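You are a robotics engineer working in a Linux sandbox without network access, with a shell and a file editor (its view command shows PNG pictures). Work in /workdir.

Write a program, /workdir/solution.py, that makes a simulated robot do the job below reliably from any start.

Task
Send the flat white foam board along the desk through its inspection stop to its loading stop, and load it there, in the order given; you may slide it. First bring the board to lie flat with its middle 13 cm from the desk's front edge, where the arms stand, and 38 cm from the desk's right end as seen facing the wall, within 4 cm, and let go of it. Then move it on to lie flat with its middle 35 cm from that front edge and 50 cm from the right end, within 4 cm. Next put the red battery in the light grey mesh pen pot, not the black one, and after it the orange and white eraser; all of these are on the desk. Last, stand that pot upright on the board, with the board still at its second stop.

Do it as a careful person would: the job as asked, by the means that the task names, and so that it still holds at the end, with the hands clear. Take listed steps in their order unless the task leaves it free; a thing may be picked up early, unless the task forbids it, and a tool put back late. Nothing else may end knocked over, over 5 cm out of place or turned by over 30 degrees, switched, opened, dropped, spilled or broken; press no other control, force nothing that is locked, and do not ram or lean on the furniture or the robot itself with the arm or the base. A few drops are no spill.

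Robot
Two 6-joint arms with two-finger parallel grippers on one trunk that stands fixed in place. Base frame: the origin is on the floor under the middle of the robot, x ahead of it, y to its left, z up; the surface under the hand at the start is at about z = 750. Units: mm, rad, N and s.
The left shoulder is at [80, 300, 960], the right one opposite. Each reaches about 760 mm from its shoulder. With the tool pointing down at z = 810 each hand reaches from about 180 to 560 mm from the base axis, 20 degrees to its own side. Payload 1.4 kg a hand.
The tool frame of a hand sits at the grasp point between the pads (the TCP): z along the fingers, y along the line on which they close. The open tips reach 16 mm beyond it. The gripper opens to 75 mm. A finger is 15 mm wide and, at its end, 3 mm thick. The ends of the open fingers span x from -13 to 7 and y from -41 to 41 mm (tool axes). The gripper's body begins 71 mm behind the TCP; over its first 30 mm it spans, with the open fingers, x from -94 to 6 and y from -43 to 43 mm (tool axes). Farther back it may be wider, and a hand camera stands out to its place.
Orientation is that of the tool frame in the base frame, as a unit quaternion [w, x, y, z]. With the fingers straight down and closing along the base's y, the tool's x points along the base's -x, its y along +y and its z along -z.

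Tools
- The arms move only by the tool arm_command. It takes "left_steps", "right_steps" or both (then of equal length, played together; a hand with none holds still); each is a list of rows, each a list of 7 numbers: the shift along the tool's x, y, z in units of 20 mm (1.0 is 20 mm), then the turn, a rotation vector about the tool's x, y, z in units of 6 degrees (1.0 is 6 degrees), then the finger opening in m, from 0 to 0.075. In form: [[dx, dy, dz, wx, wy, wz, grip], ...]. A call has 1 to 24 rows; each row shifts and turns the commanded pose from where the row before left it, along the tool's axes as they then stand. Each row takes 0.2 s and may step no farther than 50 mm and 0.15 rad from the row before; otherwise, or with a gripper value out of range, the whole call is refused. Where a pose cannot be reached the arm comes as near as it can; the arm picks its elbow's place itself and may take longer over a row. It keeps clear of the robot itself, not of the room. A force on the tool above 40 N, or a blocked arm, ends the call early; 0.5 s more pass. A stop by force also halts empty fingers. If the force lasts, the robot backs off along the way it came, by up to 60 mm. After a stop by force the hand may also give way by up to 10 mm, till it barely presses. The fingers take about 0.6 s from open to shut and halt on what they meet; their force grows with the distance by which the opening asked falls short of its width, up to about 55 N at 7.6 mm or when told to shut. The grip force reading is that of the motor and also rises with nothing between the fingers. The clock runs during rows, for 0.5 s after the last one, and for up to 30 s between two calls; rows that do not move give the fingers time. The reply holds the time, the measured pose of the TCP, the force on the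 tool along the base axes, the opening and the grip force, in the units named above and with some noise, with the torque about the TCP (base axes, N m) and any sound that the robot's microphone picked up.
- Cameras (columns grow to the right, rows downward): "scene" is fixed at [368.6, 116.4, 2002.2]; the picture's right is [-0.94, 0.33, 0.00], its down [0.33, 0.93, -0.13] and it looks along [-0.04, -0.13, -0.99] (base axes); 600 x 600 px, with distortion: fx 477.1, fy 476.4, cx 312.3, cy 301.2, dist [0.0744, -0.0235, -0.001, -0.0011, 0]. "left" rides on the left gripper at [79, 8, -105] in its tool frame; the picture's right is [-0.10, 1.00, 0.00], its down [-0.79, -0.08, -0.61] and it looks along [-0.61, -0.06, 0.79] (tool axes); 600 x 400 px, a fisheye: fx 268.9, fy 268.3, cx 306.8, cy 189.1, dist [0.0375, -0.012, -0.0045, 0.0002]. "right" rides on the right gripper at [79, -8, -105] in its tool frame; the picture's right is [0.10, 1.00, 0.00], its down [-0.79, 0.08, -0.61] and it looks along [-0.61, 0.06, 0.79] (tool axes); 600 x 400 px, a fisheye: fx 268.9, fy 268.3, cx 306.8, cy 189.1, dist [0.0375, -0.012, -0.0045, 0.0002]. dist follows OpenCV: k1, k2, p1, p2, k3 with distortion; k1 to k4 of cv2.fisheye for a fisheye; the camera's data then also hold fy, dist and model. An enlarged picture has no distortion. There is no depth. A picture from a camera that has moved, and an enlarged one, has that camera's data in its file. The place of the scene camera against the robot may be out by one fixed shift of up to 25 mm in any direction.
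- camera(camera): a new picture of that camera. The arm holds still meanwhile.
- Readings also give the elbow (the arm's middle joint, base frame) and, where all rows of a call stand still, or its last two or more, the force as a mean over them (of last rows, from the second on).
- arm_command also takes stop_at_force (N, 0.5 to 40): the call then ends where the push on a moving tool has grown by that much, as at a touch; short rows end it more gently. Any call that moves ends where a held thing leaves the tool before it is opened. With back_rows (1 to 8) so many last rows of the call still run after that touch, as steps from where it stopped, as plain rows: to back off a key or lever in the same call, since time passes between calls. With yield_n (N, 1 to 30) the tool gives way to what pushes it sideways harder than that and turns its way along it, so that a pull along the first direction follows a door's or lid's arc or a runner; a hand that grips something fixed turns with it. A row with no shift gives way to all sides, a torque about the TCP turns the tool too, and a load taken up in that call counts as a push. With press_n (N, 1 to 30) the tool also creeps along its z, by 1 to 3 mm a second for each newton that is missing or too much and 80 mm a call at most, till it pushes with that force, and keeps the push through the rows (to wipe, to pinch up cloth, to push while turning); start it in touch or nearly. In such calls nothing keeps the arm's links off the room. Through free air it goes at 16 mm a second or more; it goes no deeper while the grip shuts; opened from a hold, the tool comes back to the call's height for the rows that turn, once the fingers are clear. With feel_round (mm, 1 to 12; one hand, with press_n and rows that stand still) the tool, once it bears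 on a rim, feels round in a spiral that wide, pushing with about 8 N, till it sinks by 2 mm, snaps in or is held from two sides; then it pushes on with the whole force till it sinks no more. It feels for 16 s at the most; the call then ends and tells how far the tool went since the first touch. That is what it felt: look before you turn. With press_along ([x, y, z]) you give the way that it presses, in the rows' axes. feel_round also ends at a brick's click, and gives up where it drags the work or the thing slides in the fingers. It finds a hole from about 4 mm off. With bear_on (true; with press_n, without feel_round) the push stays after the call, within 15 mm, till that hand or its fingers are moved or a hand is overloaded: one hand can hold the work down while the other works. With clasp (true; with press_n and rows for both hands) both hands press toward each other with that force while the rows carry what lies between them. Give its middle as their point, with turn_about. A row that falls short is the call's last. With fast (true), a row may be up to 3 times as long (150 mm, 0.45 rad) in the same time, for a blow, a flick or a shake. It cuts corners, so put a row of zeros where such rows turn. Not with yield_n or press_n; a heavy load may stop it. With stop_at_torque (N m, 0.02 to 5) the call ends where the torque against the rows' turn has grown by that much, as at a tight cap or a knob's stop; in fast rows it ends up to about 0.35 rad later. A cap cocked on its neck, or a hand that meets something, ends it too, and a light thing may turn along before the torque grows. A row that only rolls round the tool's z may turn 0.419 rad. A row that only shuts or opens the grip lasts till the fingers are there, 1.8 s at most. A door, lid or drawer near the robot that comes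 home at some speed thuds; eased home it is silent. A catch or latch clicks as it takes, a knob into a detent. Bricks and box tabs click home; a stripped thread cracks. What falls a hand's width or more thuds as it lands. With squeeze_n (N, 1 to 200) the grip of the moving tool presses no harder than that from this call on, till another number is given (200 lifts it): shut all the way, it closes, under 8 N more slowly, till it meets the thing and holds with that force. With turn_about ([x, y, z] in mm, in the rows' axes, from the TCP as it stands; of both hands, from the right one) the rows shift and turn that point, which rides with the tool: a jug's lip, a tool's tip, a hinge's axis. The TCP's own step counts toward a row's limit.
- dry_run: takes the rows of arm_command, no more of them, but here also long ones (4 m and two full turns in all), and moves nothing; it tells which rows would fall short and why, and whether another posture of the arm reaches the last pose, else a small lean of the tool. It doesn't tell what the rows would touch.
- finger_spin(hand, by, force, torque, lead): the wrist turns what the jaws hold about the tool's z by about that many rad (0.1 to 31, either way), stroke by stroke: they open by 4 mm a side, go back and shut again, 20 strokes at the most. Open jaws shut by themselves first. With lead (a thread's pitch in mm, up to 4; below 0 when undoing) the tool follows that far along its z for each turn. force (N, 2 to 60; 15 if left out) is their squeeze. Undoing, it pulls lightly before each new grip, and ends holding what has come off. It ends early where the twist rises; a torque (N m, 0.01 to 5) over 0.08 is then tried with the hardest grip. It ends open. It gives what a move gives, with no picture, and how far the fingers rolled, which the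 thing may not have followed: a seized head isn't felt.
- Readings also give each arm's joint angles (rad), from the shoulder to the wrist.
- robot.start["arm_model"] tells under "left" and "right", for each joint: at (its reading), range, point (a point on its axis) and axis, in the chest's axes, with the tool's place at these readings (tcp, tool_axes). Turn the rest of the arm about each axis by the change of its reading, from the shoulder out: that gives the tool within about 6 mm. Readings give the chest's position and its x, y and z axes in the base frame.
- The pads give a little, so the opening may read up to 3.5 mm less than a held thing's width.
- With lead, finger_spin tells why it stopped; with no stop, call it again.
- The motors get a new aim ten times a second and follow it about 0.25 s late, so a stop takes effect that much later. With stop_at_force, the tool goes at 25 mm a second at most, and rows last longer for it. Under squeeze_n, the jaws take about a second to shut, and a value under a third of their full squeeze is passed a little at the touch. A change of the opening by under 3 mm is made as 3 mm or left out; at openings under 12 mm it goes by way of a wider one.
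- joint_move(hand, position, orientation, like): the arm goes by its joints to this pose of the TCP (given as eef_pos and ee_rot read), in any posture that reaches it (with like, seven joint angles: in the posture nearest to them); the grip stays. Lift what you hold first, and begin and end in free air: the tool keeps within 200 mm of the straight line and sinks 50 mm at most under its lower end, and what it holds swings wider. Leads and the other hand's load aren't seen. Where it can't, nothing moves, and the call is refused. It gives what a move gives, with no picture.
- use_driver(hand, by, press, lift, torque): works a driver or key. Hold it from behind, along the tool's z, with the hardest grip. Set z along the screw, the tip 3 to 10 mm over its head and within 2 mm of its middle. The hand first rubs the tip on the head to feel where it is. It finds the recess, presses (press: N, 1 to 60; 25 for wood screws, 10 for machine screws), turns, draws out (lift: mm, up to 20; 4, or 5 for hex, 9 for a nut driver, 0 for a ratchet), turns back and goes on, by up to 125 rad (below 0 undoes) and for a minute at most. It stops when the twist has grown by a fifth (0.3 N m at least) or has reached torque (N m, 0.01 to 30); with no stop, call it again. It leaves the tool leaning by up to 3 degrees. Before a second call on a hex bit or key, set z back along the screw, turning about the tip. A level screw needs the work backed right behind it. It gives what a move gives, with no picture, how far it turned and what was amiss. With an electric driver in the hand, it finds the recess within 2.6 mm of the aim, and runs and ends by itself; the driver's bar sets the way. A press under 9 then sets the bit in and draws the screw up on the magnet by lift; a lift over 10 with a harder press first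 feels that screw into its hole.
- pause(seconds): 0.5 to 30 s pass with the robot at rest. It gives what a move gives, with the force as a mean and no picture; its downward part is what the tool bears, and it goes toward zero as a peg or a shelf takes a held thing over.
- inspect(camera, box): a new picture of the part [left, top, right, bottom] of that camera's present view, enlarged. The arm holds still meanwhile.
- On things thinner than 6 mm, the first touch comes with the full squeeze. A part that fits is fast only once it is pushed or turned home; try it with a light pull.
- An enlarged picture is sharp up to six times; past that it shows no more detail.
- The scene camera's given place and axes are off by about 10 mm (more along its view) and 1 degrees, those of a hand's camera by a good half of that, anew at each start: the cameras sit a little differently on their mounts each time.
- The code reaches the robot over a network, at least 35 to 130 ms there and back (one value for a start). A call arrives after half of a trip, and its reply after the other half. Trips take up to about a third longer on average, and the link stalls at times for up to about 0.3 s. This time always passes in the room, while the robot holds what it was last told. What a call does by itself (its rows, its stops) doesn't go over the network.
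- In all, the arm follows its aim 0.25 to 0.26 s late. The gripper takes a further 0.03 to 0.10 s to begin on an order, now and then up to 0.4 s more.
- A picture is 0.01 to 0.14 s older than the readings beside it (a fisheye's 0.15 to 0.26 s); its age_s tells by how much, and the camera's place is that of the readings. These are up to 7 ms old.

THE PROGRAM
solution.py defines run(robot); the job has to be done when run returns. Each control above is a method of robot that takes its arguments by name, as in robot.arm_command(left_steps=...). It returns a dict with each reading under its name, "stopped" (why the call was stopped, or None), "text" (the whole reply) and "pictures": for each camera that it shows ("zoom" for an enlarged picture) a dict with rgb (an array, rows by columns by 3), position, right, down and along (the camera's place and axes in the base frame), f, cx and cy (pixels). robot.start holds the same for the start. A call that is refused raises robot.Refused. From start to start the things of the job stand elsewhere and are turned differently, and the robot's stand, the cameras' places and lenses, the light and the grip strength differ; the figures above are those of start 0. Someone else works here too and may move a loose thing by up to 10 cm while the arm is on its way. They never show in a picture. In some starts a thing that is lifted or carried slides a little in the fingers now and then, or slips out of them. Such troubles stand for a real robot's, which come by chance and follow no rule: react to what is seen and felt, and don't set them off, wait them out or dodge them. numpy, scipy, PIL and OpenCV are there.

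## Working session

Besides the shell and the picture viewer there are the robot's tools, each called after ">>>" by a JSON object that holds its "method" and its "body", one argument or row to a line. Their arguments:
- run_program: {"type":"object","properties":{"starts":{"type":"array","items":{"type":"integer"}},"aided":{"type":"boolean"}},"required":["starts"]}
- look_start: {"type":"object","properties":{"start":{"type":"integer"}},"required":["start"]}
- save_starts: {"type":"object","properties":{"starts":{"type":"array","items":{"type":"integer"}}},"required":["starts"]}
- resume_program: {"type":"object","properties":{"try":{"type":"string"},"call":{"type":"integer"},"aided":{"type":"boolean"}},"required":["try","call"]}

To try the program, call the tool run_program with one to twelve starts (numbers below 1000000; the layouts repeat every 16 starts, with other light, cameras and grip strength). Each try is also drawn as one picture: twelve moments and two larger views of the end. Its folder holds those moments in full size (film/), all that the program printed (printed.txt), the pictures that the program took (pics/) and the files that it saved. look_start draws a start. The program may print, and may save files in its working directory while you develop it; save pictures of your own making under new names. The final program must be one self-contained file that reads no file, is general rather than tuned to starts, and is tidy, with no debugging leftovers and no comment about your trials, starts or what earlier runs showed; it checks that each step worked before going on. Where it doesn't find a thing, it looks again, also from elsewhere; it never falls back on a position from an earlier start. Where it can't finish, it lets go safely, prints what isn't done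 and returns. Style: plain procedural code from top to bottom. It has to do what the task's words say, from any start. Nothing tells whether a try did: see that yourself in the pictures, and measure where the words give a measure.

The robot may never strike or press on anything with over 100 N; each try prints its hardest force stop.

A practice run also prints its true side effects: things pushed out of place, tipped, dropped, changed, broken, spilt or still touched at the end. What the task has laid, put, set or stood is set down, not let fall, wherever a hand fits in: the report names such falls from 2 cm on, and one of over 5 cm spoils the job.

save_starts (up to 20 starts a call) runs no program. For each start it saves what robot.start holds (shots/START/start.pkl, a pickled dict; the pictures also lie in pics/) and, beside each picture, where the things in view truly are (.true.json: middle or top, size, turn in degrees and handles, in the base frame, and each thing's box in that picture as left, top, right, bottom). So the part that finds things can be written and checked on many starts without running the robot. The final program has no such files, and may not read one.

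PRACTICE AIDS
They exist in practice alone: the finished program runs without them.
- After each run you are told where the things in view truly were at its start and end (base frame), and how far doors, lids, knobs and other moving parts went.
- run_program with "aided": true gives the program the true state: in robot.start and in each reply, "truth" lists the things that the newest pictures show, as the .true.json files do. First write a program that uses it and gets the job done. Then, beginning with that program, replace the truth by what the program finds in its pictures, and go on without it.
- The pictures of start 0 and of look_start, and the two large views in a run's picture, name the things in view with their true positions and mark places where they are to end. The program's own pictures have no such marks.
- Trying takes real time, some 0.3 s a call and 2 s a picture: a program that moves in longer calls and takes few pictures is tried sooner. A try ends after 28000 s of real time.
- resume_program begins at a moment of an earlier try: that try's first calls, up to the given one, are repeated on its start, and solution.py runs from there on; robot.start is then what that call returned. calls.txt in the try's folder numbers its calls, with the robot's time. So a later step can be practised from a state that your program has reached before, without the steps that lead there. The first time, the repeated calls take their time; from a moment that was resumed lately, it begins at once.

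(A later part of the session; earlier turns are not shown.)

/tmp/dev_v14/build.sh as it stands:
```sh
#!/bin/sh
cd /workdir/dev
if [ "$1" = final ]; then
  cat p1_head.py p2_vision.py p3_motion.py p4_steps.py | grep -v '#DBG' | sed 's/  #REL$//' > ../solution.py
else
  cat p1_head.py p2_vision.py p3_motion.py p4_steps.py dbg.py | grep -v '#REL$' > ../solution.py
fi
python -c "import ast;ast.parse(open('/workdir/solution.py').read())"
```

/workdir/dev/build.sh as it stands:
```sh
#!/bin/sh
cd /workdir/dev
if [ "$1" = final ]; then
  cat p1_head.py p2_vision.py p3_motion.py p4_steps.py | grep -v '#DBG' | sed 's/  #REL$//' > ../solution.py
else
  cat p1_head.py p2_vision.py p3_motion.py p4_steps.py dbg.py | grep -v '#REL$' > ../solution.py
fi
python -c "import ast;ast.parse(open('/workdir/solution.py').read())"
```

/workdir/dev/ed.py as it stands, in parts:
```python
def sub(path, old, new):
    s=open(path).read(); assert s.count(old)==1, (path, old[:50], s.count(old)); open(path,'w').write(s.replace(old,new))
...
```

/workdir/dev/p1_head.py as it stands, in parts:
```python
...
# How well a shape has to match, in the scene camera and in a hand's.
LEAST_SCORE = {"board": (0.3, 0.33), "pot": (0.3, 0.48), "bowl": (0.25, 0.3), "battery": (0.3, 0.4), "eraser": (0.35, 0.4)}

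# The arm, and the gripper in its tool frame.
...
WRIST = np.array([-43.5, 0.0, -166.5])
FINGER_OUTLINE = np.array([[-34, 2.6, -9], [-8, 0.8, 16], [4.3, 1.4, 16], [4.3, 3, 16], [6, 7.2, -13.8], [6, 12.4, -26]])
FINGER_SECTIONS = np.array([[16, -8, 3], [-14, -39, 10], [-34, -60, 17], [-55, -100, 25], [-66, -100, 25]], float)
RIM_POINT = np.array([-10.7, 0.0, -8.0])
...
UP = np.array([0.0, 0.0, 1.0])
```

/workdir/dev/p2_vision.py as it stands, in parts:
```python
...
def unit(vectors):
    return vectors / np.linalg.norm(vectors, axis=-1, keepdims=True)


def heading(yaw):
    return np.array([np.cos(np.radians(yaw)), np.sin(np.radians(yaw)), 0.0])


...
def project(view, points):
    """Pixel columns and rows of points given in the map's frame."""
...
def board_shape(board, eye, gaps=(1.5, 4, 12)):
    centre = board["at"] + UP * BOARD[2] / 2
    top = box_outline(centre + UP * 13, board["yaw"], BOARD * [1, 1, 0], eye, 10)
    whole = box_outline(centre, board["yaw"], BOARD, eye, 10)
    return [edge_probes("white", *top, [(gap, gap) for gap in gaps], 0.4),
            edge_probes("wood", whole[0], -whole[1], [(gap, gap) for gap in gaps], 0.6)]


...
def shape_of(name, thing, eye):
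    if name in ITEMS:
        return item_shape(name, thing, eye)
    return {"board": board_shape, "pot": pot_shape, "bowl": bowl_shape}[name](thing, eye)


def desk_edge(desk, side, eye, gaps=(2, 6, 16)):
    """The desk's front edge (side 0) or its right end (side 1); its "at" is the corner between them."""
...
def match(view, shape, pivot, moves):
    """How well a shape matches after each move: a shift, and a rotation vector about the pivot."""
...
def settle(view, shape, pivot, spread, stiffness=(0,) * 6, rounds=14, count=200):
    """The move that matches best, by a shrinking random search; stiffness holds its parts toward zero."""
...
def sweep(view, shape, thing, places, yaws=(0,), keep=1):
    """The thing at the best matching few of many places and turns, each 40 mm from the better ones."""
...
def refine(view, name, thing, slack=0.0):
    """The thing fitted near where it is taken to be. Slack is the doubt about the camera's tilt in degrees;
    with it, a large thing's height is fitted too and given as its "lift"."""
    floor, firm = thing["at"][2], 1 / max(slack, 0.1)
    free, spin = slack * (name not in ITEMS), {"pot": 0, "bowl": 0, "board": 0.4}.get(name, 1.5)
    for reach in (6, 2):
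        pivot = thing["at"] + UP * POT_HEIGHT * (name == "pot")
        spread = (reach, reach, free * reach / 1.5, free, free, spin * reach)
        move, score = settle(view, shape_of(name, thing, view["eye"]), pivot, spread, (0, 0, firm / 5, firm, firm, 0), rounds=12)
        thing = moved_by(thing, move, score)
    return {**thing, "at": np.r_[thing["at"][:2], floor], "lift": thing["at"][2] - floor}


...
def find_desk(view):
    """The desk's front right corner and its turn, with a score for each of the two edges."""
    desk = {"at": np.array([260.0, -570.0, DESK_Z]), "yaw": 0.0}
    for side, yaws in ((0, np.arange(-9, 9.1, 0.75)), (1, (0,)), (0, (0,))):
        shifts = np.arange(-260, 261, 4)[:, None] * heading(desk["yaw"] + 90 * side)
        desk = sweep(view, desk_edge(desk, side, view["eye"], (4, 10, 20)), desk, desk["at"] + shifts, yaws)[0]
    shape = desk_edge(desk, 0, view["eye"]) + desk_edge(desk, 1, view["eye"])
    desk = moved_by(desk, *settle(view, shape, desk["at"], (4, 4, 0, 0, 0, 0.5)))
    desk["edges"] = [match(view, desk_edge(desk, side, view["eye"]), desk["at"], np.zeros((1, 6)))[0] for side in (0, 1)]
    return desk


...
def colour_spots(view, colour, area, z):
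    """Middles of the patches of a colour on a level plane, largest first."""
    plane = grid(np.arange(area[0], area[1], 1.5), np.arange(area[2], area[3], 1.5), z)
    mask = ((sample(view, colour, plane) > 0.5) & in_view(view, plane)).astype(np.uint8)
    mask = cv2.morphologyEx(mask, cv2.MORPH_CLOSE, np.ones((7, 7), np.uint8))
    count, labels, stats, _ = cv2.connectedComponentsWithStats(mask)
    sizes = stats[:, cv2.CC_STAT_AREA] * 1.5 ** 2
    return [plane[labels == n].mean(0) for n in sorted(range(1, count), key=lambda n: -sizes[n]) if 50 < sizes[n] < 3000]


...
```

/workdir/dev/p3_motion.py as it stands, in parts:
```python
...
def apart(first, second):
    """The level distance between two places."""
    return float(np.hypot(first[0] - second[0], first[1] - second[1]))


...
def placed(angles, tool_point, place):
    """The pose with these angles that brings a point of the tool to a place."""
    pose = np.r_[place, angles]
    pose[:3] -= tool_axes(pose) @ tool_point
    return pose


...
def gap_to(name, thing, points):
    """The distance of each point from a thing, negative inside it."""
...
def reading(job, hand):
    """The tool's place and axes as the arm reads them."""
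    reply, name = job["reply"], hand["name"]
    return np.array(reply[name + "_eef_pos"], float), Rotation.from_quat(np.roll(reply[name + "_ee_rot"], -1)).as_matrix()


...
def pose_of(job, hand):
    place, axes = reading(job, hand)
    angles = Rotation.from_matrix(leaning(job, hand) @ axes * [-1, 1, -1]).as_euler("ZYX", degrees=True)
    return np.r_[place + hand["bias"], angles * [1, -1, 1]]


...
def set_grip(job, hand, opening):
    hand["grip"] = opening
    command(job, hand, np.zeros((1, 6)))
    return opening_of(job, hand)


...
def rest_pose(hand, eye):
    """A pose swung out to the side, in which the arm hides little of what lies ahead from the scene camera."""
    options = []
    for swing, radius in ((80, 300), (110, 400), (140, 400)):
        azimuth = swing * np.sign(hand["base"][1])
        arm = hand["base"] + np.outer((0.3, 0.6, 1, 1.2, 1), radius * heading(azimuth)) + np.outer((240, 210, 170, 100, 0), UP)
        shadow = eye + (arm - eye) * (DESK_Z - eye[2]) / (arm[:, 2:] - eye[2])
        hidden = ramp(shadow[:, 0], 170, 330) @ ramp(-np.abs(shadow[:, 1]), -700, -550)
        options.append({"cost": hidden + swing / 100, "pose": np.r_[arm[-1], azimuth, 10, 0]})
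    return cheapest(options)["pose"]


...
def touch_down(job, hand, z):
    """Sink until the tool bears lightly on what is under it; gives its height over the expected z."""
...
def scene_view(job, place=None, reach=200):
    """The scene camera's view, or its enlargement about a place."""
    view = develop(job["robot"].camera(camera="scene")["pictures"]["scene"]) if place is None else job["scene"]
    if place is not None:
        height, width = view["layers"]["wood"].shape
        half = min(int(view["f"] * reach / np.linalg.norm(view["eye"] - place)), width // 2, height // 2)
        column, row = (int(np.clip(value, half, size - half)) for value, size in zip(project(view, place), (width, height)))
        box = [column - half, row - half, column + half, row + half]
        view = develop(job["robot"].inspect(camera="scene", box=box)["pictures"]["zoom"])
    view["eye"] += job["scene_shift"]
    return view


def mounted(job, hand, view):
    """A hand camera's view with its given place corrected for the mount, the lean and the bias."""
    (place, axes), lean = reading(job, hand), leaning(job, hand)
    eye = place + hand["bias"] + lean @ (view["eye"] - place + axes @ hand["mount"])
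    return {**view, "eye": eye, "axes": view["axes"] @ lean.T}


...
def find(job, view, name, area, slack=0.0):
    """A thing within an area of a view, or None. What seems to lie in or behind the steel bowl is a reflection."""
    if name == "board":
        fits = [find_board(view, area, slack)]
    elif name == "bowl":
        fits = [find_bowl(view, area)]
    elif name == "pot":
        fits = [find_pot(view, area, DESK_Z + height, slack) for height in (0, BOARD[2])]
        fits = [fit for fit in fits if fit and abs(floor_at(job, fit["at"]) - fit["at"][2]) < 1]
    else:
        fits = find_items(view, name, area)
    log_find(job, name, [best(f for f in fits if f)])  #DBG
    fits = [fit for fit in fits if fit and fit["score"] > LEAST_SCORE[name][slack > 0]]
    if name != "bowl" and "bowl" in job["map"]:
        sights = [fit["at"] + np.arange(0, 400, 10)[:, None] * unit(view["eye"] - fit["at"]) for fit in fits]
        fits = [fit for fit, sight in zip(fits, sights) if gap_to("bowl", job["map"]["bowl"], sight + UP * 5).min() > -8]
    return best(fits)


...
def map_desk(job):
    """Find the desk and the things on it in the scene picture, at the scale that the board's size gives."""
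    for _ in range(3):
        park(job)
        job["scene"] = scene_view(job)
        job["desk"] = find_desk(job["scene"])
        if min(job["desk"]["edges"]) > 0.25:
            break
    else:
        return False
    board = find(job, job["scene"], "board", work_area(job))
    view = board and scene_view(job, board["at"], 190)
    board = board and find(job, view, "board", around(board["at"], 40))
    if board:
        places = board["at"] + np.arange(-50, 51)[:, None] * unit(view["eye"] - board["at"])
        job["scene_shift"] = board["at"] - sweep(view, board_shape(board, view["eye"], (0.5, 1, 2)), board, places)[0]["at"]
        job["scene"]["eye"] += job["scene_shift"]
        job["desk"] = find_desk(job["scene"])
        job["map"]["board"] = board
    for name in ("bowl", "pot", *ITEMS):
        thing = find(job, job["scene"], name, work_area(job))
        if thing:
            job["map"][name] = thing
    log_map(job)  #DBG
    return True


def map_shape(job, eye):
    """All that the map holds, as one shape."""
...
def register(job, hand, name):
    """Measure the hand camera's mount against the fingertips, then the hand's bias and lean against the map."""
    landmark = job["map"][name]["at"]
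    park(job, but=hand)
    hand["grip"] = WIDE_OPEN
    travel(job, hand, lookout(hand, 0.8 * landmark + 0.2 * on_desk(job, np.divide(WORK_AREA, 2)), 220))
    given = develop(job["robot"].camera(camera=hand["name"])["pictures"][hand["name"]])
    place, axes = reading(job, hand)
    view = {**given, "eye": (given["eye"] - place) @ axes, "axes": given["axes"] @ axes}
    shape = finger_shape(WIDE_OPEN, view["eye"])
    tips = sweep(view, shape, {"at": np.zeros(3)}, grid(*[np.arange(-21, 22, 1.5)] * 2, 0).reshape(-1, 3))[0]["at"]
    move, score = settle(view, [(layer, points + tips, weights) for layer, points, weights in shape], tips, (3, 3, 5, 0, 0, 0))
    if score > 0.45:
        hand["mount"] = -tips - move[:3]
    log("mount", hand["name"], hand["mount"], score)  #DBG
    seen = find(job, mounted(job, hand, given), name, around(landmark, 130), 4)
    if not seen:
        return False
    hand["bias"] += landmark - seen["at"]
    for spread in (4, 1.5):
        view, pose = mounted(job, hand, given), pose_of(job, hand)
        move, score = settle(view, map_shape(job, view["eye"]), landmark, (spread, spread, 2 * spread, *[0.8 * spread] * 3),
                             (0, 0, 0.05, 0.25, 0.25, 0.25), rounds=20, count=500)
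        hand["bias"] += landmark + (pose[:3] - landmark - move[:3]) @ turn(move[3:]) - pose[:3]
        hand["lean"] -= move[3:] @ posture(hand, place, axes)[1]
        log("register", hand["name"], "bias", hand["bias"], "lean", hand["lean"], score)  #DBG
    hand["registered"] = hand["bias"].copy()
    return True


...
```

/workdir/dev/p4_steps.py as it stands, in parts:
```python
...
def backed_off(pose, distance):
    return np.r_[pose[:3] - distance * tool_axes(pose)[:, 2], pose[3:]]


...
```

```bash
cd /workdir/dev; cat p4_steps.py; cat dbg.py
```

```text
# ---------------------------------------------------------------- planning
# A plan holds a hand, its opening, the pose to work at, and the poses on the way there from which it looks.

def lack(value, wanted):
    return max(wanted - value, 0)


def backed_off(pose, distance):
    return np.r_[pose[:3] - distance * tool_axes(pose)[:, 2], pose[3:]]


def plan_drag(job, goal):
    """Where to press the shut fingers on the board to slide it; pitched too far, their pads lose hold."""
    board, gripper, plans = job["map"]["board"], gripper_points(0), []
    way = goal - board["at"]
    offsets = [np.zeros(3)] + [size * heading(angle) for size in (25, 45, 65) for angle in range(0, 360, 20)]
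    for hand, offset, pitch in itertools.product(job["hands"], offsets, (10, 18, 26, 32)):
        spot = board["at"] + offset + UP * BOARD[2]
        inset = ((spot - job["desk"]["at"]) @ turn(UP * job["desk"]["yaw"]))[:2].min()
        yaw = bearing(hand, max(spot, spot + way, key=lambda place: apart(place, hand["base"])))
        pose = resting((yaw, pitch, 0), UP * 16, spot, gripper)
        end = pose + [*way, 0, 0, 0]
        reach = spare(hand, pose, end, raised(pose, 40), raised(end, 40))
        if inset < 45 or reach < 5:
            continue
        room = min(clearance(job, pose + share * (end - pose), gripper, ("board",)) for share in (0, 0.5, 1))
        if room > 12:
            cost = np.linalg.norm(offset) / 4 + abs(pitch - 17 - 12 * unit(way) @ heading(yaw))
            plans.append({"hand": hand, "opening": 0, "pose": pose, "way": way,
                          "cost": cost + lack(reach, 30) + lack(room, 25) + lack(inset, 70),
                          "looks": [lookout(hand, board["at"], 190), raised(pose, 35)]})
    return cheapest(plans)


def plan_grasp(job, name):
    """How to take an item across its length, nose down so that it hangs slanted over the pot."""
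    item, plans = job["map"][name], []
    hands = [hand for hand in job["hands"] if apart(hand["base"], job["map"]["pot"]["at"]) < 630]
    for hand, extra in itertools.product(hands, (30, 18)):
        opening = item["size"][1] + extra
        gripper, skews = gripper_points(opening), (0, -12, 12, -24, 24) + ((-36, 36) if extra == 30 else ())
        for roll, skew, flip, pitch in itertools.product((0, -9, 9, -18, 18), skews, (0, 180), range(-35, 56, 10)):
            cost = abs(skew) / 2 + abs(pitch + 15) / 3 + abs(roll) + (30 - extra) / 2 + apart(hand["base"], item["at"]) / 100
            cost += 3 * (lack(24, abs(skew)) + lack(9, abs(roll)) + lack(45, pitch))
            if plans and cost > cheapest(plans)["cost"]:
                continue
            pose = resting((item["yaw"] + flip + skew, pitch, roll), np.array([-2, 0, 10]), item["at"], gripper)
            reach = spare(hand, pose, raised(pose, 75))
            room = clearance(job, pose, gripper, (name,)) if reach > 5 else -1
            if room > 0:
                plans.append({"hand": hand, "opening": opening, "pose": pose, "room": room, "reach": reach,
                              "cost": cost + lack(reach, 25) / 2 + lack(room, 22 + job["margin"]) ** 2 / 10,
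                              "looks": [raised(pose, 75), raised(pose, 28)]})
    return cheapest(plans)


def plan_drop(job, hand, middle, length):
    """How to dip a held item into the pot; its middle and its lengthwise direction are in the tool's frame."""
    pot, gripper, plans = job["map"]["pot"], gripper_points(25), []
    rim = pot["at"] + UP * POT_HEIGHT
    for twist, pitch in itertools.product((0, -30, 30, -60, 60), (0, 8, 16, 22, 28, 34, 40)):
        pose = placed((bearing(hand, rim) + twist, pitch, 0), middle, rim)
        pose[2] = placed(pose[3:], RIM_POINT, rim)[2]
        far = backed_off(raised(pose, 10), 100)
        reach, room = spare(hand, pose, raised(pose, 65), far), clearance(job, pose, gripper, ("pot", *ITEMS))
        if reach > 5 and room > 8:
            slant = np.degrees(np.arcsin(abs(tool_axes(pose)[2] @ length)))
            cost = abs(twist) / 6 + abs(pitch - 22) / 2 + lack(slant, 45) + lack(reach, 25) + 2 * lack(room, 22)
            plans.append({"hand": hand, "opening": 0, "pose": pose, "cost": cost, "looks": [far, raised(pose, 60)]})
    return cheapest(plans)


def rim_pinches(job, hand, place, pitch, side, gripper):
    """The best pose, with its cost, that has the fingers astride one side of the rim of a pot at this place."""
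    options = []
    for twist in range(-75, 76, 15):
        yaw = bearing(hand, place) + twist
        pose = placed((yaw, pitch, 0), RIM_POINT, place + UP * POT_HEIGHT + side * (POT_RADIUS - 2) * heading(yaw + 90))
        reach = spare(hand, pose, raised(pose, 55))
        room = clearance(job, pose, gripper, ("pot", *ITEMS)) if reach > 8 else -1
        if room > 8:
            options.append({"pose": pose, "cost": abs(twist) / 6 + lack(reach, 35) + 2 * lack(room, 22)})
    return cheapest(options)


def plan_carry(job, goal):
    """How to pinch the pot's rim so that the same grip can stand it at the goal, or a little short of it."""
    pot, opening, plans = job["map"]["pot"], 46, []
    gripper = gripper_points(opening)
    for hand, pitch, side in itertools.product(job["hands"], (10, 22, 30, 36, 42, 48), (-1, 1)):
        take = rim_pinches(job, hand, pot["at"], pitch, side, gripper)
        for short in (0, 15, 30) if take else ():
            place = goal - short * heading(bearing(hand, goal))
            put = rim_pinches(job, hand, place, pitch, side, gripper)
            if put:
                far = np.r_[backed_off(placed(take["pose"][3:], UP * 0, pot["at"] + UP * 80), 115)]
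                plans.append({"hand": hand, "opening": opening, "pose": take["pose"], "put": put["pose"], "place": place,
                              "cost": take["cost"] + put["cost"] + abs(pitch - 22) / 2 + short,
                              "looks": [far, raised(take["pose"], 48)]})
    return cheapest(plans)


# ---------------------------------------------------------------- steps

def close_in(job, name, planner):
    """Bring a hand just over a thing, checking on the way that it is still there; gives the plan that held."""
    for attempt in range(6):
        plan = planner()
        log_plan(name, plan)  #DBG
        if plan is None:
            return None
        hand, (far, near) = plan["hand"], plan["looks"]
        park(job, but=hand)
        if attempt == 3 and not holds(job, hand):
            register(job, hand, name)
        hand["grip"], hand["bias"] = plan["opening"], hand["registered"].copy()
        if not travel(job, hand, far):
            return None
        if not confirm(job, hand, name, 30 + 4 * attempt):
            continue
        if not (follow(job, hand, [raised(near, 12), near], 25) and trim(job, hand, near, 4)):
            job["margin"] += 6
            return None
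        for look in range(3):
            before = hand["bias"].copy()
            if not confirm(job, hand, name, 22 + 4 * attempt):
                break
            if not trim(job, hand, near):
                return None
            if look == 2 or apart(before, hand["bias"]) < 4:
                return plan
    return None


def drag_board(job, goal):
    """Press the fingertips on the board, slide it to the goal and let go."""
    plan = close_in(job, "board", lambda: plan_drag(job, goal))
    if plan is None:
        return
    hand = plan["hand"]
    height = touch_down(job, hand, plan["pose"][2])
    log("board touch", height)  #DBG
    if abs(height) < 16:
        shift(job, hand, plan["way"], 8, **pressing(job, hand, 2))
        job["map"]["board"] = {**job["map"]["board"], "at": goal}
    shift(job, hand, UP * 70, 10)


def send_board(job, stop, within=18):
    """Slide the board until it is seen at a stop."""
    goal = on_desk(job, STOPS[stop])
    for attempt in range(6):
        board = locate(job, "board")
        if not board:
            return False
        log("board off", stop, apart(board["at"], goal))  #DBG
        if apart(board["at"], goal) < (within if attempt < 3 else 28):
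            return True
        if attempt < 5:
            drag_board(job, goal)
    return False


def take_item(job, name):
    """Grasp an item; gives the hand, and the item's middle and lengthwise direction in the tool's frame."""
    plan = close_in(job, name, lambda: plan_grasp(job, name))
    if plan is None:
        return None
    hand, item = plan["hand"], job["map"][name]
    height = touch_down(job, hand, plan["pose"][2])
    width = set_grip(job, hand, 0)
    pose = pose_of(job, hand)
    log("item touch", height, "width", width, "xy", (pose - plan["pose"])[:2])  #DBG
    if abs(width - item["size"][1]) < 5:
        axes, pose[2] = tool_axes(pose), plan["pose"][2]
        middle = (item["at"] + UP * item["size"][2] / 2 - pose[:3]) @ axes * [1, 0, 1]
        if shift(job, hand, UP * 40, 10) and opening_of(job, hand) > width - 3:
            return hand, middle, unit(heading(item["yaw"]) @ axes * [1, 0, 1])
    set_grip(job, hand, plan["opening"])
    shift(job, hand, UP * 40)
    return None


def set_down(job, hand, z):
    """Lower what the hand holds until it rests, near a height of the tool, and let go of it."""
    touch_down(job, hand, z)
    set_grip(job, hand, min(opening_of(job, hand) + 18, WIDE_OPEN))
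    shift(job, hand, UP * 60)


def seen_in_pot(job, view, name):
    """Whether the item's colour shows on the pot's floor."""
    floor = job["map"]["pot"]["at"] + grid(*[np.arange(-32, 33, 1.0)] * 2, 14)
    inside = (np.linalg.norm((floor - floor[32, 32])[..., :2], axis=2) < 32) & in_view(view, floor)
    log("in pot", name, [round(float(sample(view, c, floor)[inside].sum())) for c in ("red", "orange")])  #DBG
    return sample(view, ITEMS[name]["colour"], floor)[inside].sum() > 80


def drop_item(job, hand, middle, length):
    """Dip the held item into the pot and let go; gives the plan if it was let go there."""
    for attempt in range(4):
        plan = close_in(job, "pot", lambda: plan_drop(job, hand, middle, length) if holds(job, hand) else None)
        if plan is None or not holds(job, hand):
            return None
        dipped = sink_to(job, hand, plan["pose"][2]) < 22 + 5 * attempt
        seen = sighted(job, hand_view(job, hand), "pot")
        log("confirm dipped", seen and (seen["at"] - job["map"]["pot"]["at"], round(seen["lift"]), round(100 * seen["score"])))  #DBG
        if dipped and (apart(seen["at"], job["map"]["pot"]["at"]) < 20 if seen else attempt > 0):
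            set_grip(job, hand, opening_of(job, hand) + 9)
            shift(job, hand, UP * 65)
            return plan
        shift(job, hand, UP * 65)
    return None


def look_into_pot(job, name, hand, poses):
    """Whether a hand sees the item in the pot from one of these poses."""
    hand["grip"] = 0
    return any(travel(job, hand, pose, within=8) and seen_in_pot(job, hand_view(job, hand), name) for pose in poses)


def fill_pot(job, name):
    """Put an item in the pot."""
    plan = None
    for attempt in range(7):
        survey(job)
        if not locate(job, "pot"):
            return False
        pot = job["map"]["pot"]["at"]
        if attempt and seen_in_pot(job, scene_view(job, pot, 130), name):
            break
        if not locate(job, name):
            hand = nearest_hand(job, pot)
            park(job, but=hand)
            if plan or look_into_pot(job, name, hand, [lookout(hand, pot, 200)]):
                break
            return False
        if apart(job["map"][name]["at"], pot) < POT_RADIUS:
            break
        held = take_item(job, name)
        if held:
            hand, origin, bias = held[0], pose_of(job, held[0]), held[0]["bias"]
            plan = drop_item(job, *held)
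            if plan and look_into_pot(job, name, hand, [plan["looks"][0], lookout(hand, job["map"]["pot"]["at"], 200)]):
                break
            if holds(job, hand):
                hand["bias"] = bias
                travel(job, hand, origin, 25)
                set_down(job, hand, origin[2] - 30)
    else:
        return False
    job["map"].pop(name, None)
    return True


def carry_pot(job, goal):
    """Pinch the pot's rim, carry it low to the goal and set it down."""
    plan = close_in(job, "pot", lambda: plan_carry(job, goal))
    if plan is None:
        return False
    hand, pot = plan["hand"], job["map"]["pot"]["at"]
    if sink_to(job, hand, plan["pose"][2]) < 12 and 1.5 < set_grip(job, hand, 0) < 25:
        start = pose_of(job, hand)
        put = raised(plan["put"], start[2] - plan["pose"][2])
        over = (start[:3] - pot) @ tool_axes(start)
        path = arc(hand, start, put, 11)
        for pose in path:
            foot = np.r_[(pose[:3] - tool_axes(pose) @ over)[:2], 0]
            gap = gap_to("board", job["map"]["board"], foot[None])[0] - POT_RADIUS
            pose[2] = start[2] - pot[2] + DESK_Z + 16 + BOARD[2] * ramp(-gap, -60, -25)
        if follow(job, hand, path[:1], 12) and trim(job, hand, path[0], 5) and follow(job, hand, path, 12):
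            trim(job, hand, path[-1], 6)
        if holds(job, hand):
            log("pot touch", touch_down(job, hand, put[2]))  #DBG
            touch_down(job, hand, put[2])  #REL
            job["map"]["pot"] = {"at": plan["place"]}
    set_grip(job, hand, plan["opening"])
    shift(job, hand, UP * 60)
    return True


def load_board(job):
    """Stand the pot on the board; if the board has left its stop, unload it and slide it back first."""
    for attempt in range(7):
        if not (locate(job, "board") and locate(job, "pot")):
            return False
        board, pot = job["map"]["board"], job["map"]["pot"]
        at_stop = apart(board["at"], on_desk(job, STOPS["loading stop"])) < 28
        gap = gap_to("board", board, pot["at"][None] * [1, 1, 0])[0]
        log("board off", apart(board["at"], on_desk(job, STOPS["loading stop"])), "gap", gap)  #DBG
        if at_stop and gap < -POT_RADIUS:
            return True
        middle = board["at"] + UP * BOARD[2]
        if attempt == 6 or not (at_stop or gap < 0 or send_board(job, "loading stop")):
            return False
        if at_stop or gap < 0:
            carry_pot(job, middle if at_stop and plan_carry(job, middle) else on_desk(job, RELAY))


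def none_left_out(job):
    """Whether the scene camera sees no item lying away from the pot."""
    view = scene_view(job)
    items = [find(job, view, name, work_area(job)) for name in ITEMS]
    return not any(item and item["score"] > 0.5 and apart(item["at"], job["map"]["pot"]["at"]) > 100 for item in items)


def prepare(job):
    """Map the desk, register each hand to the map, and look for what the scene camera has not shown."""
    if not map_desk(job):
        return False
    landmarks = [name for name in ("board", "pot", "bowl") if name in job["map"]]
    for hand in job["hands"]:
        landmarks.sort(key=lambda name: apart(hand["base"], job["map"][name]["at"]))
        if not any(register(job, hand, name) for name in landmarks * 2):
            return False
    for name in ("bowl", "board", "pot", *ITEMS):
        if name not in job["map"]:
            locate(job, name)
    return "board" in job["map"] and "pot" in job["map"]


def run(robot):
    start = robot.start
    hands = [{"name": name, "base": np.array(start["chest position"]) + [*start["arm_model"][name]["point"][0][:2], 0],
              "bias": np.zeros(3), "lean": np.zeros(3), "mount": np.zeros(3), "grip": WIDE_OPEN, "parked": False}
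             for name in ("left", "right")]
    for hand in hands:
        hand["rest"] = rest_pose(hand, np.array(start["pictures"]["scene"]["position"]))
    job = {"robot": robot, "reply": start, "hands": hands, "map": {}, "scene_shift": np.zeros(3), "margin": 0}
    log_start(job)  #DBG
    steps = [("find the desk and the things on it", prepare, ())]
    steps += [(f"bring the board to its {stop}", send_board, (stop,)) for stop in STOPS]
    steps += [(f"put the {name} in the pot", fill_pot, (name,)) for name in ITEMS]
    steps += [("stand the pot on the board", load_board, ()), ("keep both items in the pot", none_left_out, ())]
    try:
        while steps and steps[0][1](job, *steps[0][2]):
            log("DONE", steps[0][0])  #DBG
            steps.pop(0)
    except robot.Refused as refusal:
        print("A call was refused:", refusal)
    for hand in hands:
        if holds(job, hand):
            set_down(job, hand, DESK_Z)
    park(job)
    print("Not done: " + "; ".join(step[0] for step in steps) if steps else "All done.")
    log_end(job)  #DBG


# ---------------------------------------------------------------- debugging (development build only)
import pickle
np.set_printoptions(precision=1, suppress=True, linewidth=220)
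LOG = {"file": None, "job": None, "n": 0, "truth": {}, "notes": []}
TRUE_NAMES = {"board": "foam lid", "pot": "pen pot", "bowl": "water bowl", "battery": "aa battery", "eraser": "eraser"}


def log(*args):
    t = LOG["job"]["reply"]["t"] if LOG["job"] else 0
    text = f"{t:6.1f} " + " ".join(f"{a:.2f}" if isinstance(a, (float, np.floating)) else str(a) for a in args)
    if LOG["file"]:
        LOG["file"].write(text + "\n"); LOG["file"].flush()
    elif LOG.get("echo"):
        print(text)


class Spy:
    def __init__(self, robot):
        self.robot = robot
    def __getattr__(self, key):
        f = getattr(self.robot, key)
        if not callable(f) or key == "Refused":
            return f
        def g(**kw):
            r = f(**kw); LOG["n"] += 1
            for t in r.get("truth", []):
                if "centre" in t or "desk" in t["name"]:
                    old = LOG["truth"].get(t["name"])
                    if old and t["name"] in TRUE_NAMES.values() and np.linalg.norm(np.subtract(old["centre"], t["centre"])) > 3:
                        log("   TRUE", LOG["n"], t["name"], old["centre"], "->", t["centre"], "tilt", t.get("tilt"))
                        d = np.subtract(t["centre"], old["centre"]); j = LOG["job"]
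                        held = any(h["grip"] == 0 and r.get(h["name"] + "_opening", j["reply"][h["name"] + "_opening"]) > 1.5 for h in j["hands"])
                        if np.hypot(d[0], d[1]) > 15 and "press_n" not in kw and not held and abs(d[2]) < 8 and LOG["n"] - LOG.get("pressed", 0) > 1:
                            log("MOVED", t["name"], old["centre"], t["centre"])
                        if d[2] < -25 and t["centre"][2] < 800 and any(h["grip"] == 0 and r.get(h["name"] + "_opening", j["reply"][h["name"] + "_opening"]) < 1.5 and not h["parked"] for h in j["hands"]):
                            log("MOVED SLIP", t["name"], old["centre"], t["centre"])
                    LOG["truth"][t["name"]] = t
            if "press_n" in kw: LOG["pressed"] = LOG["n"]
            if key in ("camera", "inspect"):
                if not r.get("truth") and "LEAN" in LOG: return r
                log("PIC", LOG["n"], kw)
                j = LOG["job"]
                pickle.dump({"pic": list(r["pictures"].values())[0], "truth": r.get("truth"), "kw": kw,
                             "job": {k: ({a: b for a, b in v.items() if a not in ("pictures", "text")} if k == "reply" else v) for k, v in j.items() if k not in ("robot", "scene")}},
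                            open(f"v{LOG['n']:03d}.pkl", "wb"))
            return r
        return g


def log_start(job):
    LOG.update(file=open("log.txt", "w"), job=job, n=0, truth={}, notes=[])
    for t in job["robot"].start.get("truth", []):
        if "centre" in t or "desk" in t["name"]:
            LOG["truth"][t["name"]] = t
    job["robot"] = Spy(job["robot"])


def log_move(job, hand, n, options):
    r, h = job["reply"], hand["name"]
    log("  mv", LOG["n"], h[0], n, pose_of(job, hand), "F", np.array(r[h + "_wrist_force"]), "o", r[h + "_opening"], list(options)[:1] or "", r["stopped"] or "")


def true_error(job, name, at):
    T = LOG["truth"]
    if TRUE_NAMES[name] not in T or "desk front strip" not in T or "desk" not in job:
        return ""
    corner = np.array(T["desk front strip"]["top"]) - [135, 600, 0]
    t = T[TRUE_NAMES[name]]
    return f"err {((at - job['desk']['at']) @ turn(UP * job['desk']['yaw']) - (np.array(t['centre']) - corner))[:2]} true {t['centre']} y{t['yaw']} t{t['tilt']}"


def log_find(job, name, fits):
    for f in fits or [None]:
        log(" find", name, *((f["at"], f.get("yaw", 0.0), "score", f["score"], f.get("lift", ""), true_error(job, name, f["at"])) if f else (None,)))


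def log_map(job):
    log("desk", job["desk"]["at"], job["desk"]["yaw"], np.array(job["desk"]["edges"]) * 100, "shift", job["scene_shift"], LOG["truth"].get("desk front strip", {}).get("top"))


def log_register(job, hand, given):
    pass


def log_plan(name, plan):
    log("plan", name, plan and {k: (v["name"] if k == "hand" else np.round(v, 1)) for k, v in plan.items() if k != "looks"})


def log_end(job):
    print("t", job["reply"]["t"], "calls", LOG["n"])
```

```bash
cd /workdir/dev; cat ed.py; sh build.sh final; awk 'length>120{print FILENAME": "FNR": "length}' ../solution.py; wc -l ../solution.py; python -m pyflakes ../solution.py 2>&1 | head; python - <<'E'
import ast,re,collections
src=open('/workdir/solution.py').read()
t=ast.parse(src)
names=[n.name for n in t.body if isinstance(n,ast.FunctionDef)]+[x.id for n in t.body if isinstance(n,ast.Assign) for tg in n.targets for x in ast.walk(tg) if isinstance(x,ast.Name)]
for n in names:
    c=len(re.findall(r'\b'+n+r'\b',src))
    if c<2: print('unused',n)
for f in t.body:
    if isinstance(f,ast.FunctionDef):
        st={x.id for x in ast.walk(f) if isinstance(x,ast.Name) and isinstance(x.ctx,ast.Store)}|{a.arg for a in f.args.args}
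        ld={x.id for x in ast.walk(f) if isinstance(x,ast.Name) and isinstance(x.ctx,ast.Load)}
        if st-ld-{'_'}: print(f.name,st-ld-{'_'})
E
```

```text
def sub(path, old, new):
    s=open(path).read(); assert s.count(old)==1, (path, old[:50], s.count(old)); open(path,'w').write(s.replace(old,new))
def func(path, name, new):
    s=open(path).read(); a=s.index(f'def {name}('); b=s.find('\n\n\n',a); b=len(s) if b<0 else b+1
    open(path,'w').write(s[:a]+new.strip('\n')+'\n'+s[b:])
../solution.py: 28: 123
../solution.py: 33: 121
../solution.py: 289: 129
../solution.py: 312: 121
../solution.py: 359: 121
../solution.py: 486: 122
../solution.py: 590: 127
../solution.py: 641: 124
../solution.py: 683: 121
../solution.py: 753: 124
../solution.py: 784: 127
../solution.py: 793: 124
../solution.py: 878: 125
../solution.py: 932: 121
1170 ../solution.py
python3.13: No module named pyflakes
unused run
take_item {'height'}
```

```bash
cd /workdir/dev; cp -r /workdir/dev /workdir/dev_bak_ctx4 2>/dev/null; python - <<'E'
from ed import *
sub('p1_head.py','''LEAST_SCORE = {"board": (0.3, 0.33), "pot": (0.3, 0.48), "bowl": (0.25, 0.3), "battery": (0.3, 0.4), "eraser": (0.35, 0.4)}''',
'''LEAST_SCORE = {"board": (0.3, 0.33), "pot": (0.3, 0.48), "bowl": (0.25, 0.3),
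               "battery": (0.3, 0.4), "eraser": (0.35, 0.4)}''')
sub('p1_head.py','''FINGER_OUTLINE = np.array([[-34, 2.6, -9], [-8, 0.8, 16], [4.3, 1.4, 16], [4.3, 3, 16], [6, 7.2, -13.8], [6, 12.4, -26]])''',
'''FINGER_OUTLINE = np.array([[-34, 2.6, -9], [-8, 0.8, 16], [4.3, 1.4, 16],
                           [4.3, 3, 16], [6, 7.2, -13.8], [6, 12.4, -26]])''')
sub('p2_vision.py','''        move, score = settle(view, shape_of(name, thing, view["eye"]), pivot, spread, (0, 0, firm / 5, firm, firm, 0), rounds=12)
''','''        stiffness = (0, 0, firm / 5, firm, firm, 0)
        move, score = settle(view, shape_of(name, thing, view["eye"]), pivot, spread, stiffness, rounds=12)
''')
sub('p2_vision.py','''    desk["edges"] = [match(view, desk_edge(desk, side, view["eye"]), desk["at"], np.zeros((1, 6)))[0] for side in (0, 1)]
    return desk
''','''    edges = [desk_edge(desk, side, view["eye"]) for side in (0, 1)]
    return {**desk, "edges": [match(view, edge, desk["at"], np.zeros((1, 6)))[0] for edge in edges]}
''')
sub('p2_vision.py','''    return [plane[labels == n].mean(0) for n in sorted(range(1, count), key=lambda n: -sizes[n]) if 50 < sizes[n] < 3000]
''','''    patches = sorted(range(1, count), key=lambda n: -sizes[n])
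    return [plane[labels == n].mean(0) for n in patches if 50 < sizes[n] < 3000]
''')
sub('p3_motion.py','''    reply, name = job["reply"], hand["name"]
    return np.array(reply[name + "_eef_pos"], float), Rotation.from_quat(np.roll(reply[name + "_ee_rot"], -1)).as_matrix()
''','''    place, quaternion = (job["reply"][hand["name"] + key] for key in ("_eef_pos", "_ee_rot"))
    return np.array(place, float), Rotation.from_quat(np.roll(quaternion, -1)).as_matrix()
''')
sub('p3_motion.py','''        arm = hand["base"] + np.outer((0.3, 0.6, 1, 1.2, 1), radius * heading(azimuth)) + np.outer((240, 210, 170, 100, 0), UP)
''','''        arm = hand["base"] + np.outer((0.3, 0.6, 1, 1.2, 1), radius * heading(azimuth))
        arm += np.outer((240, 210, 170, 100, 0), UP)
''')
sub('p3_motion.py','''        column, row = (int(np.clip(value, half, size - half)) for value, size in zip(project(view, place), (width, height)))
''','''        column, row = map(int, np.clip(project(view, place), half, (width - half, height - half)))
''')
sub('p3_motion.py','''        sights = [fit["at"] + np.arange(0, 400, 10)[:, None] * unit(view["eye"] - fit["at"]) for fit in fits]
        fits = [fit for fit, sight in zip(fits, sights) if gap_to("bowl", job["map"]["bowl"], sight + UP * 5).min() > -8]
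''','''        sights = [fit["at"] + UP * 5 + np.arange(0, 400, 10)[:, None] * unit(view["eye"] - fit["at"]) for fit in fits]
        fits = [fit for fit, sight in zip(fits, sights) if gap_to("bowl", job["map"]["bowl"], sight).min() > -8]
''')
sub('p3_motion.py','''        job["scene_shift"] = board["at"] - sweep(view, board_shape(board, view["eye"], (0.5, 1, 2)), board, places)[0]["at"]
''','''        scaled = sweep(view, board_shape(board, view["eye"], (0.5, 1, 2)), board, places)[0]
        job["scene_shift"] = board["at"] - scaled["at"]
''')
sub('p3_motion.py','''    move, score = settle(view, [(layer, points + tips, weights) for layer, points, weights in shape], tips, (3, 3, 5, 0, 0, 0))
''','''    shape = [(layer, points + tips, weights) for layer, points, weights in shape]
    move, score = settle(view, shape, tips, (3, 3, 5, 0, 0, 0))
''')
sub('p3_motion.py','''    for spread in (4, 1.5):
        view, pose = mounted(job, hand, given), pose_of(job, hand)
        move, score = settle(view, map_shape(job, view["eye"]), landmark, (spread, spread, 2 * spread, *[0.8 * spread] * 3),
                             (0, 0, 0.05, 0.25, 0.25, 0.25), rounds=20, count=500)
''','''    for reach in (4, 1.5):
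        view, pose = mounted(job, hand, given), pose_of(job, hand)
        spread, stiffness = np.multiply(reach, (1, 1, 2, 0.8, 0.8, 0.8)), (0, 0, 0.05, 0.25, 0.25, 0.25)
        move, score = settle(view, map_shape(job, view["eye"]), landmark, spread, stiffness, rounds=20, count=500)
''')
sub('p4_steps.py','''        for roll, skew, flip, pitch in itertools.product((0, -9, 9, -18, 18), skews, (0, 180), range(-35, 56, 10)):
            cost = abs(skew) / 2 + abs(pitch + 15) / 3 + abs(roll) + (30 - extra) / 2 + apart(hand["base"], item["at"]) / 100
''','''        distance = apart(hand["base"], item["at"])
        for roll, skew, flip, pitch in itertools.product((0, -9, 9, -18, 18), skews, (0, 180), range(-35, 56, 10)):
            cost = abs(skew) / 2 + abs(pitch + 15) / 3 + abs(roll) + (30 - extra) / 2 + distance / 100
''')
sub('p4_steps.py','''"pose": pose, "room": room, "reach": reach,
''','''"pose": pose,
''')
sub('p4_steps.py','''                far = np.r_[backed_off(placed(take["pose"][3:], UP * 0, pot["at"] + UP * 80), 115)]
                plans.append({"hand": hand, "opening": opening, "pose": take["pose"], "put": put["pose"], "place": place,
                              "cost": take["cost"] + put["cost"] + abs(pitch - 22) / 2 + short,
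''','''                far = backed_off(np.r_[pot["at"] + UP * 80, take["pose"][3:]], 115)
                plans.append({"hand": hand, "opening": opening, "pose": take["pose"], "put": put["pose"],
                              "place": place, "cost": take["cost"] + put["cost"] + abs(pitch - 22) / 2 + short,
''')
sub('p4_steps.py','''    height = touch_down(job, hand, plan["pose"][2])
    width = set_grip(job, hand, 0)
''','''    height = touch_down(job, hand, plan["pose"][2])  #DBG
    touch_down(job, hand, plan["pose"][2])  #REL
    width = set_grip(job, hand, 0)
''')
E
sh build.sh final; awk 'length>120{print FILENAME": "FNR": "length}' ../solution.py; grep -n "log\b\|log_\|DBG\|REL\b" ../solution.py; rm -rf /workdir/dev_bak_ctx4/__pycache__; du -sh /workdir/dev_bak_ctx4
```

```text
63:    log = np.log(cv2.GaussianBlur(picture["rgb"].astype(np.float32), (0, 0), 0.7) + 6)
64:    warm, blue, light = log[..., 0] - log[..., 1], log[..., 2] - log[..., 1], log[..., 1]
192K	/workdir/dev_bak_ctx4
```

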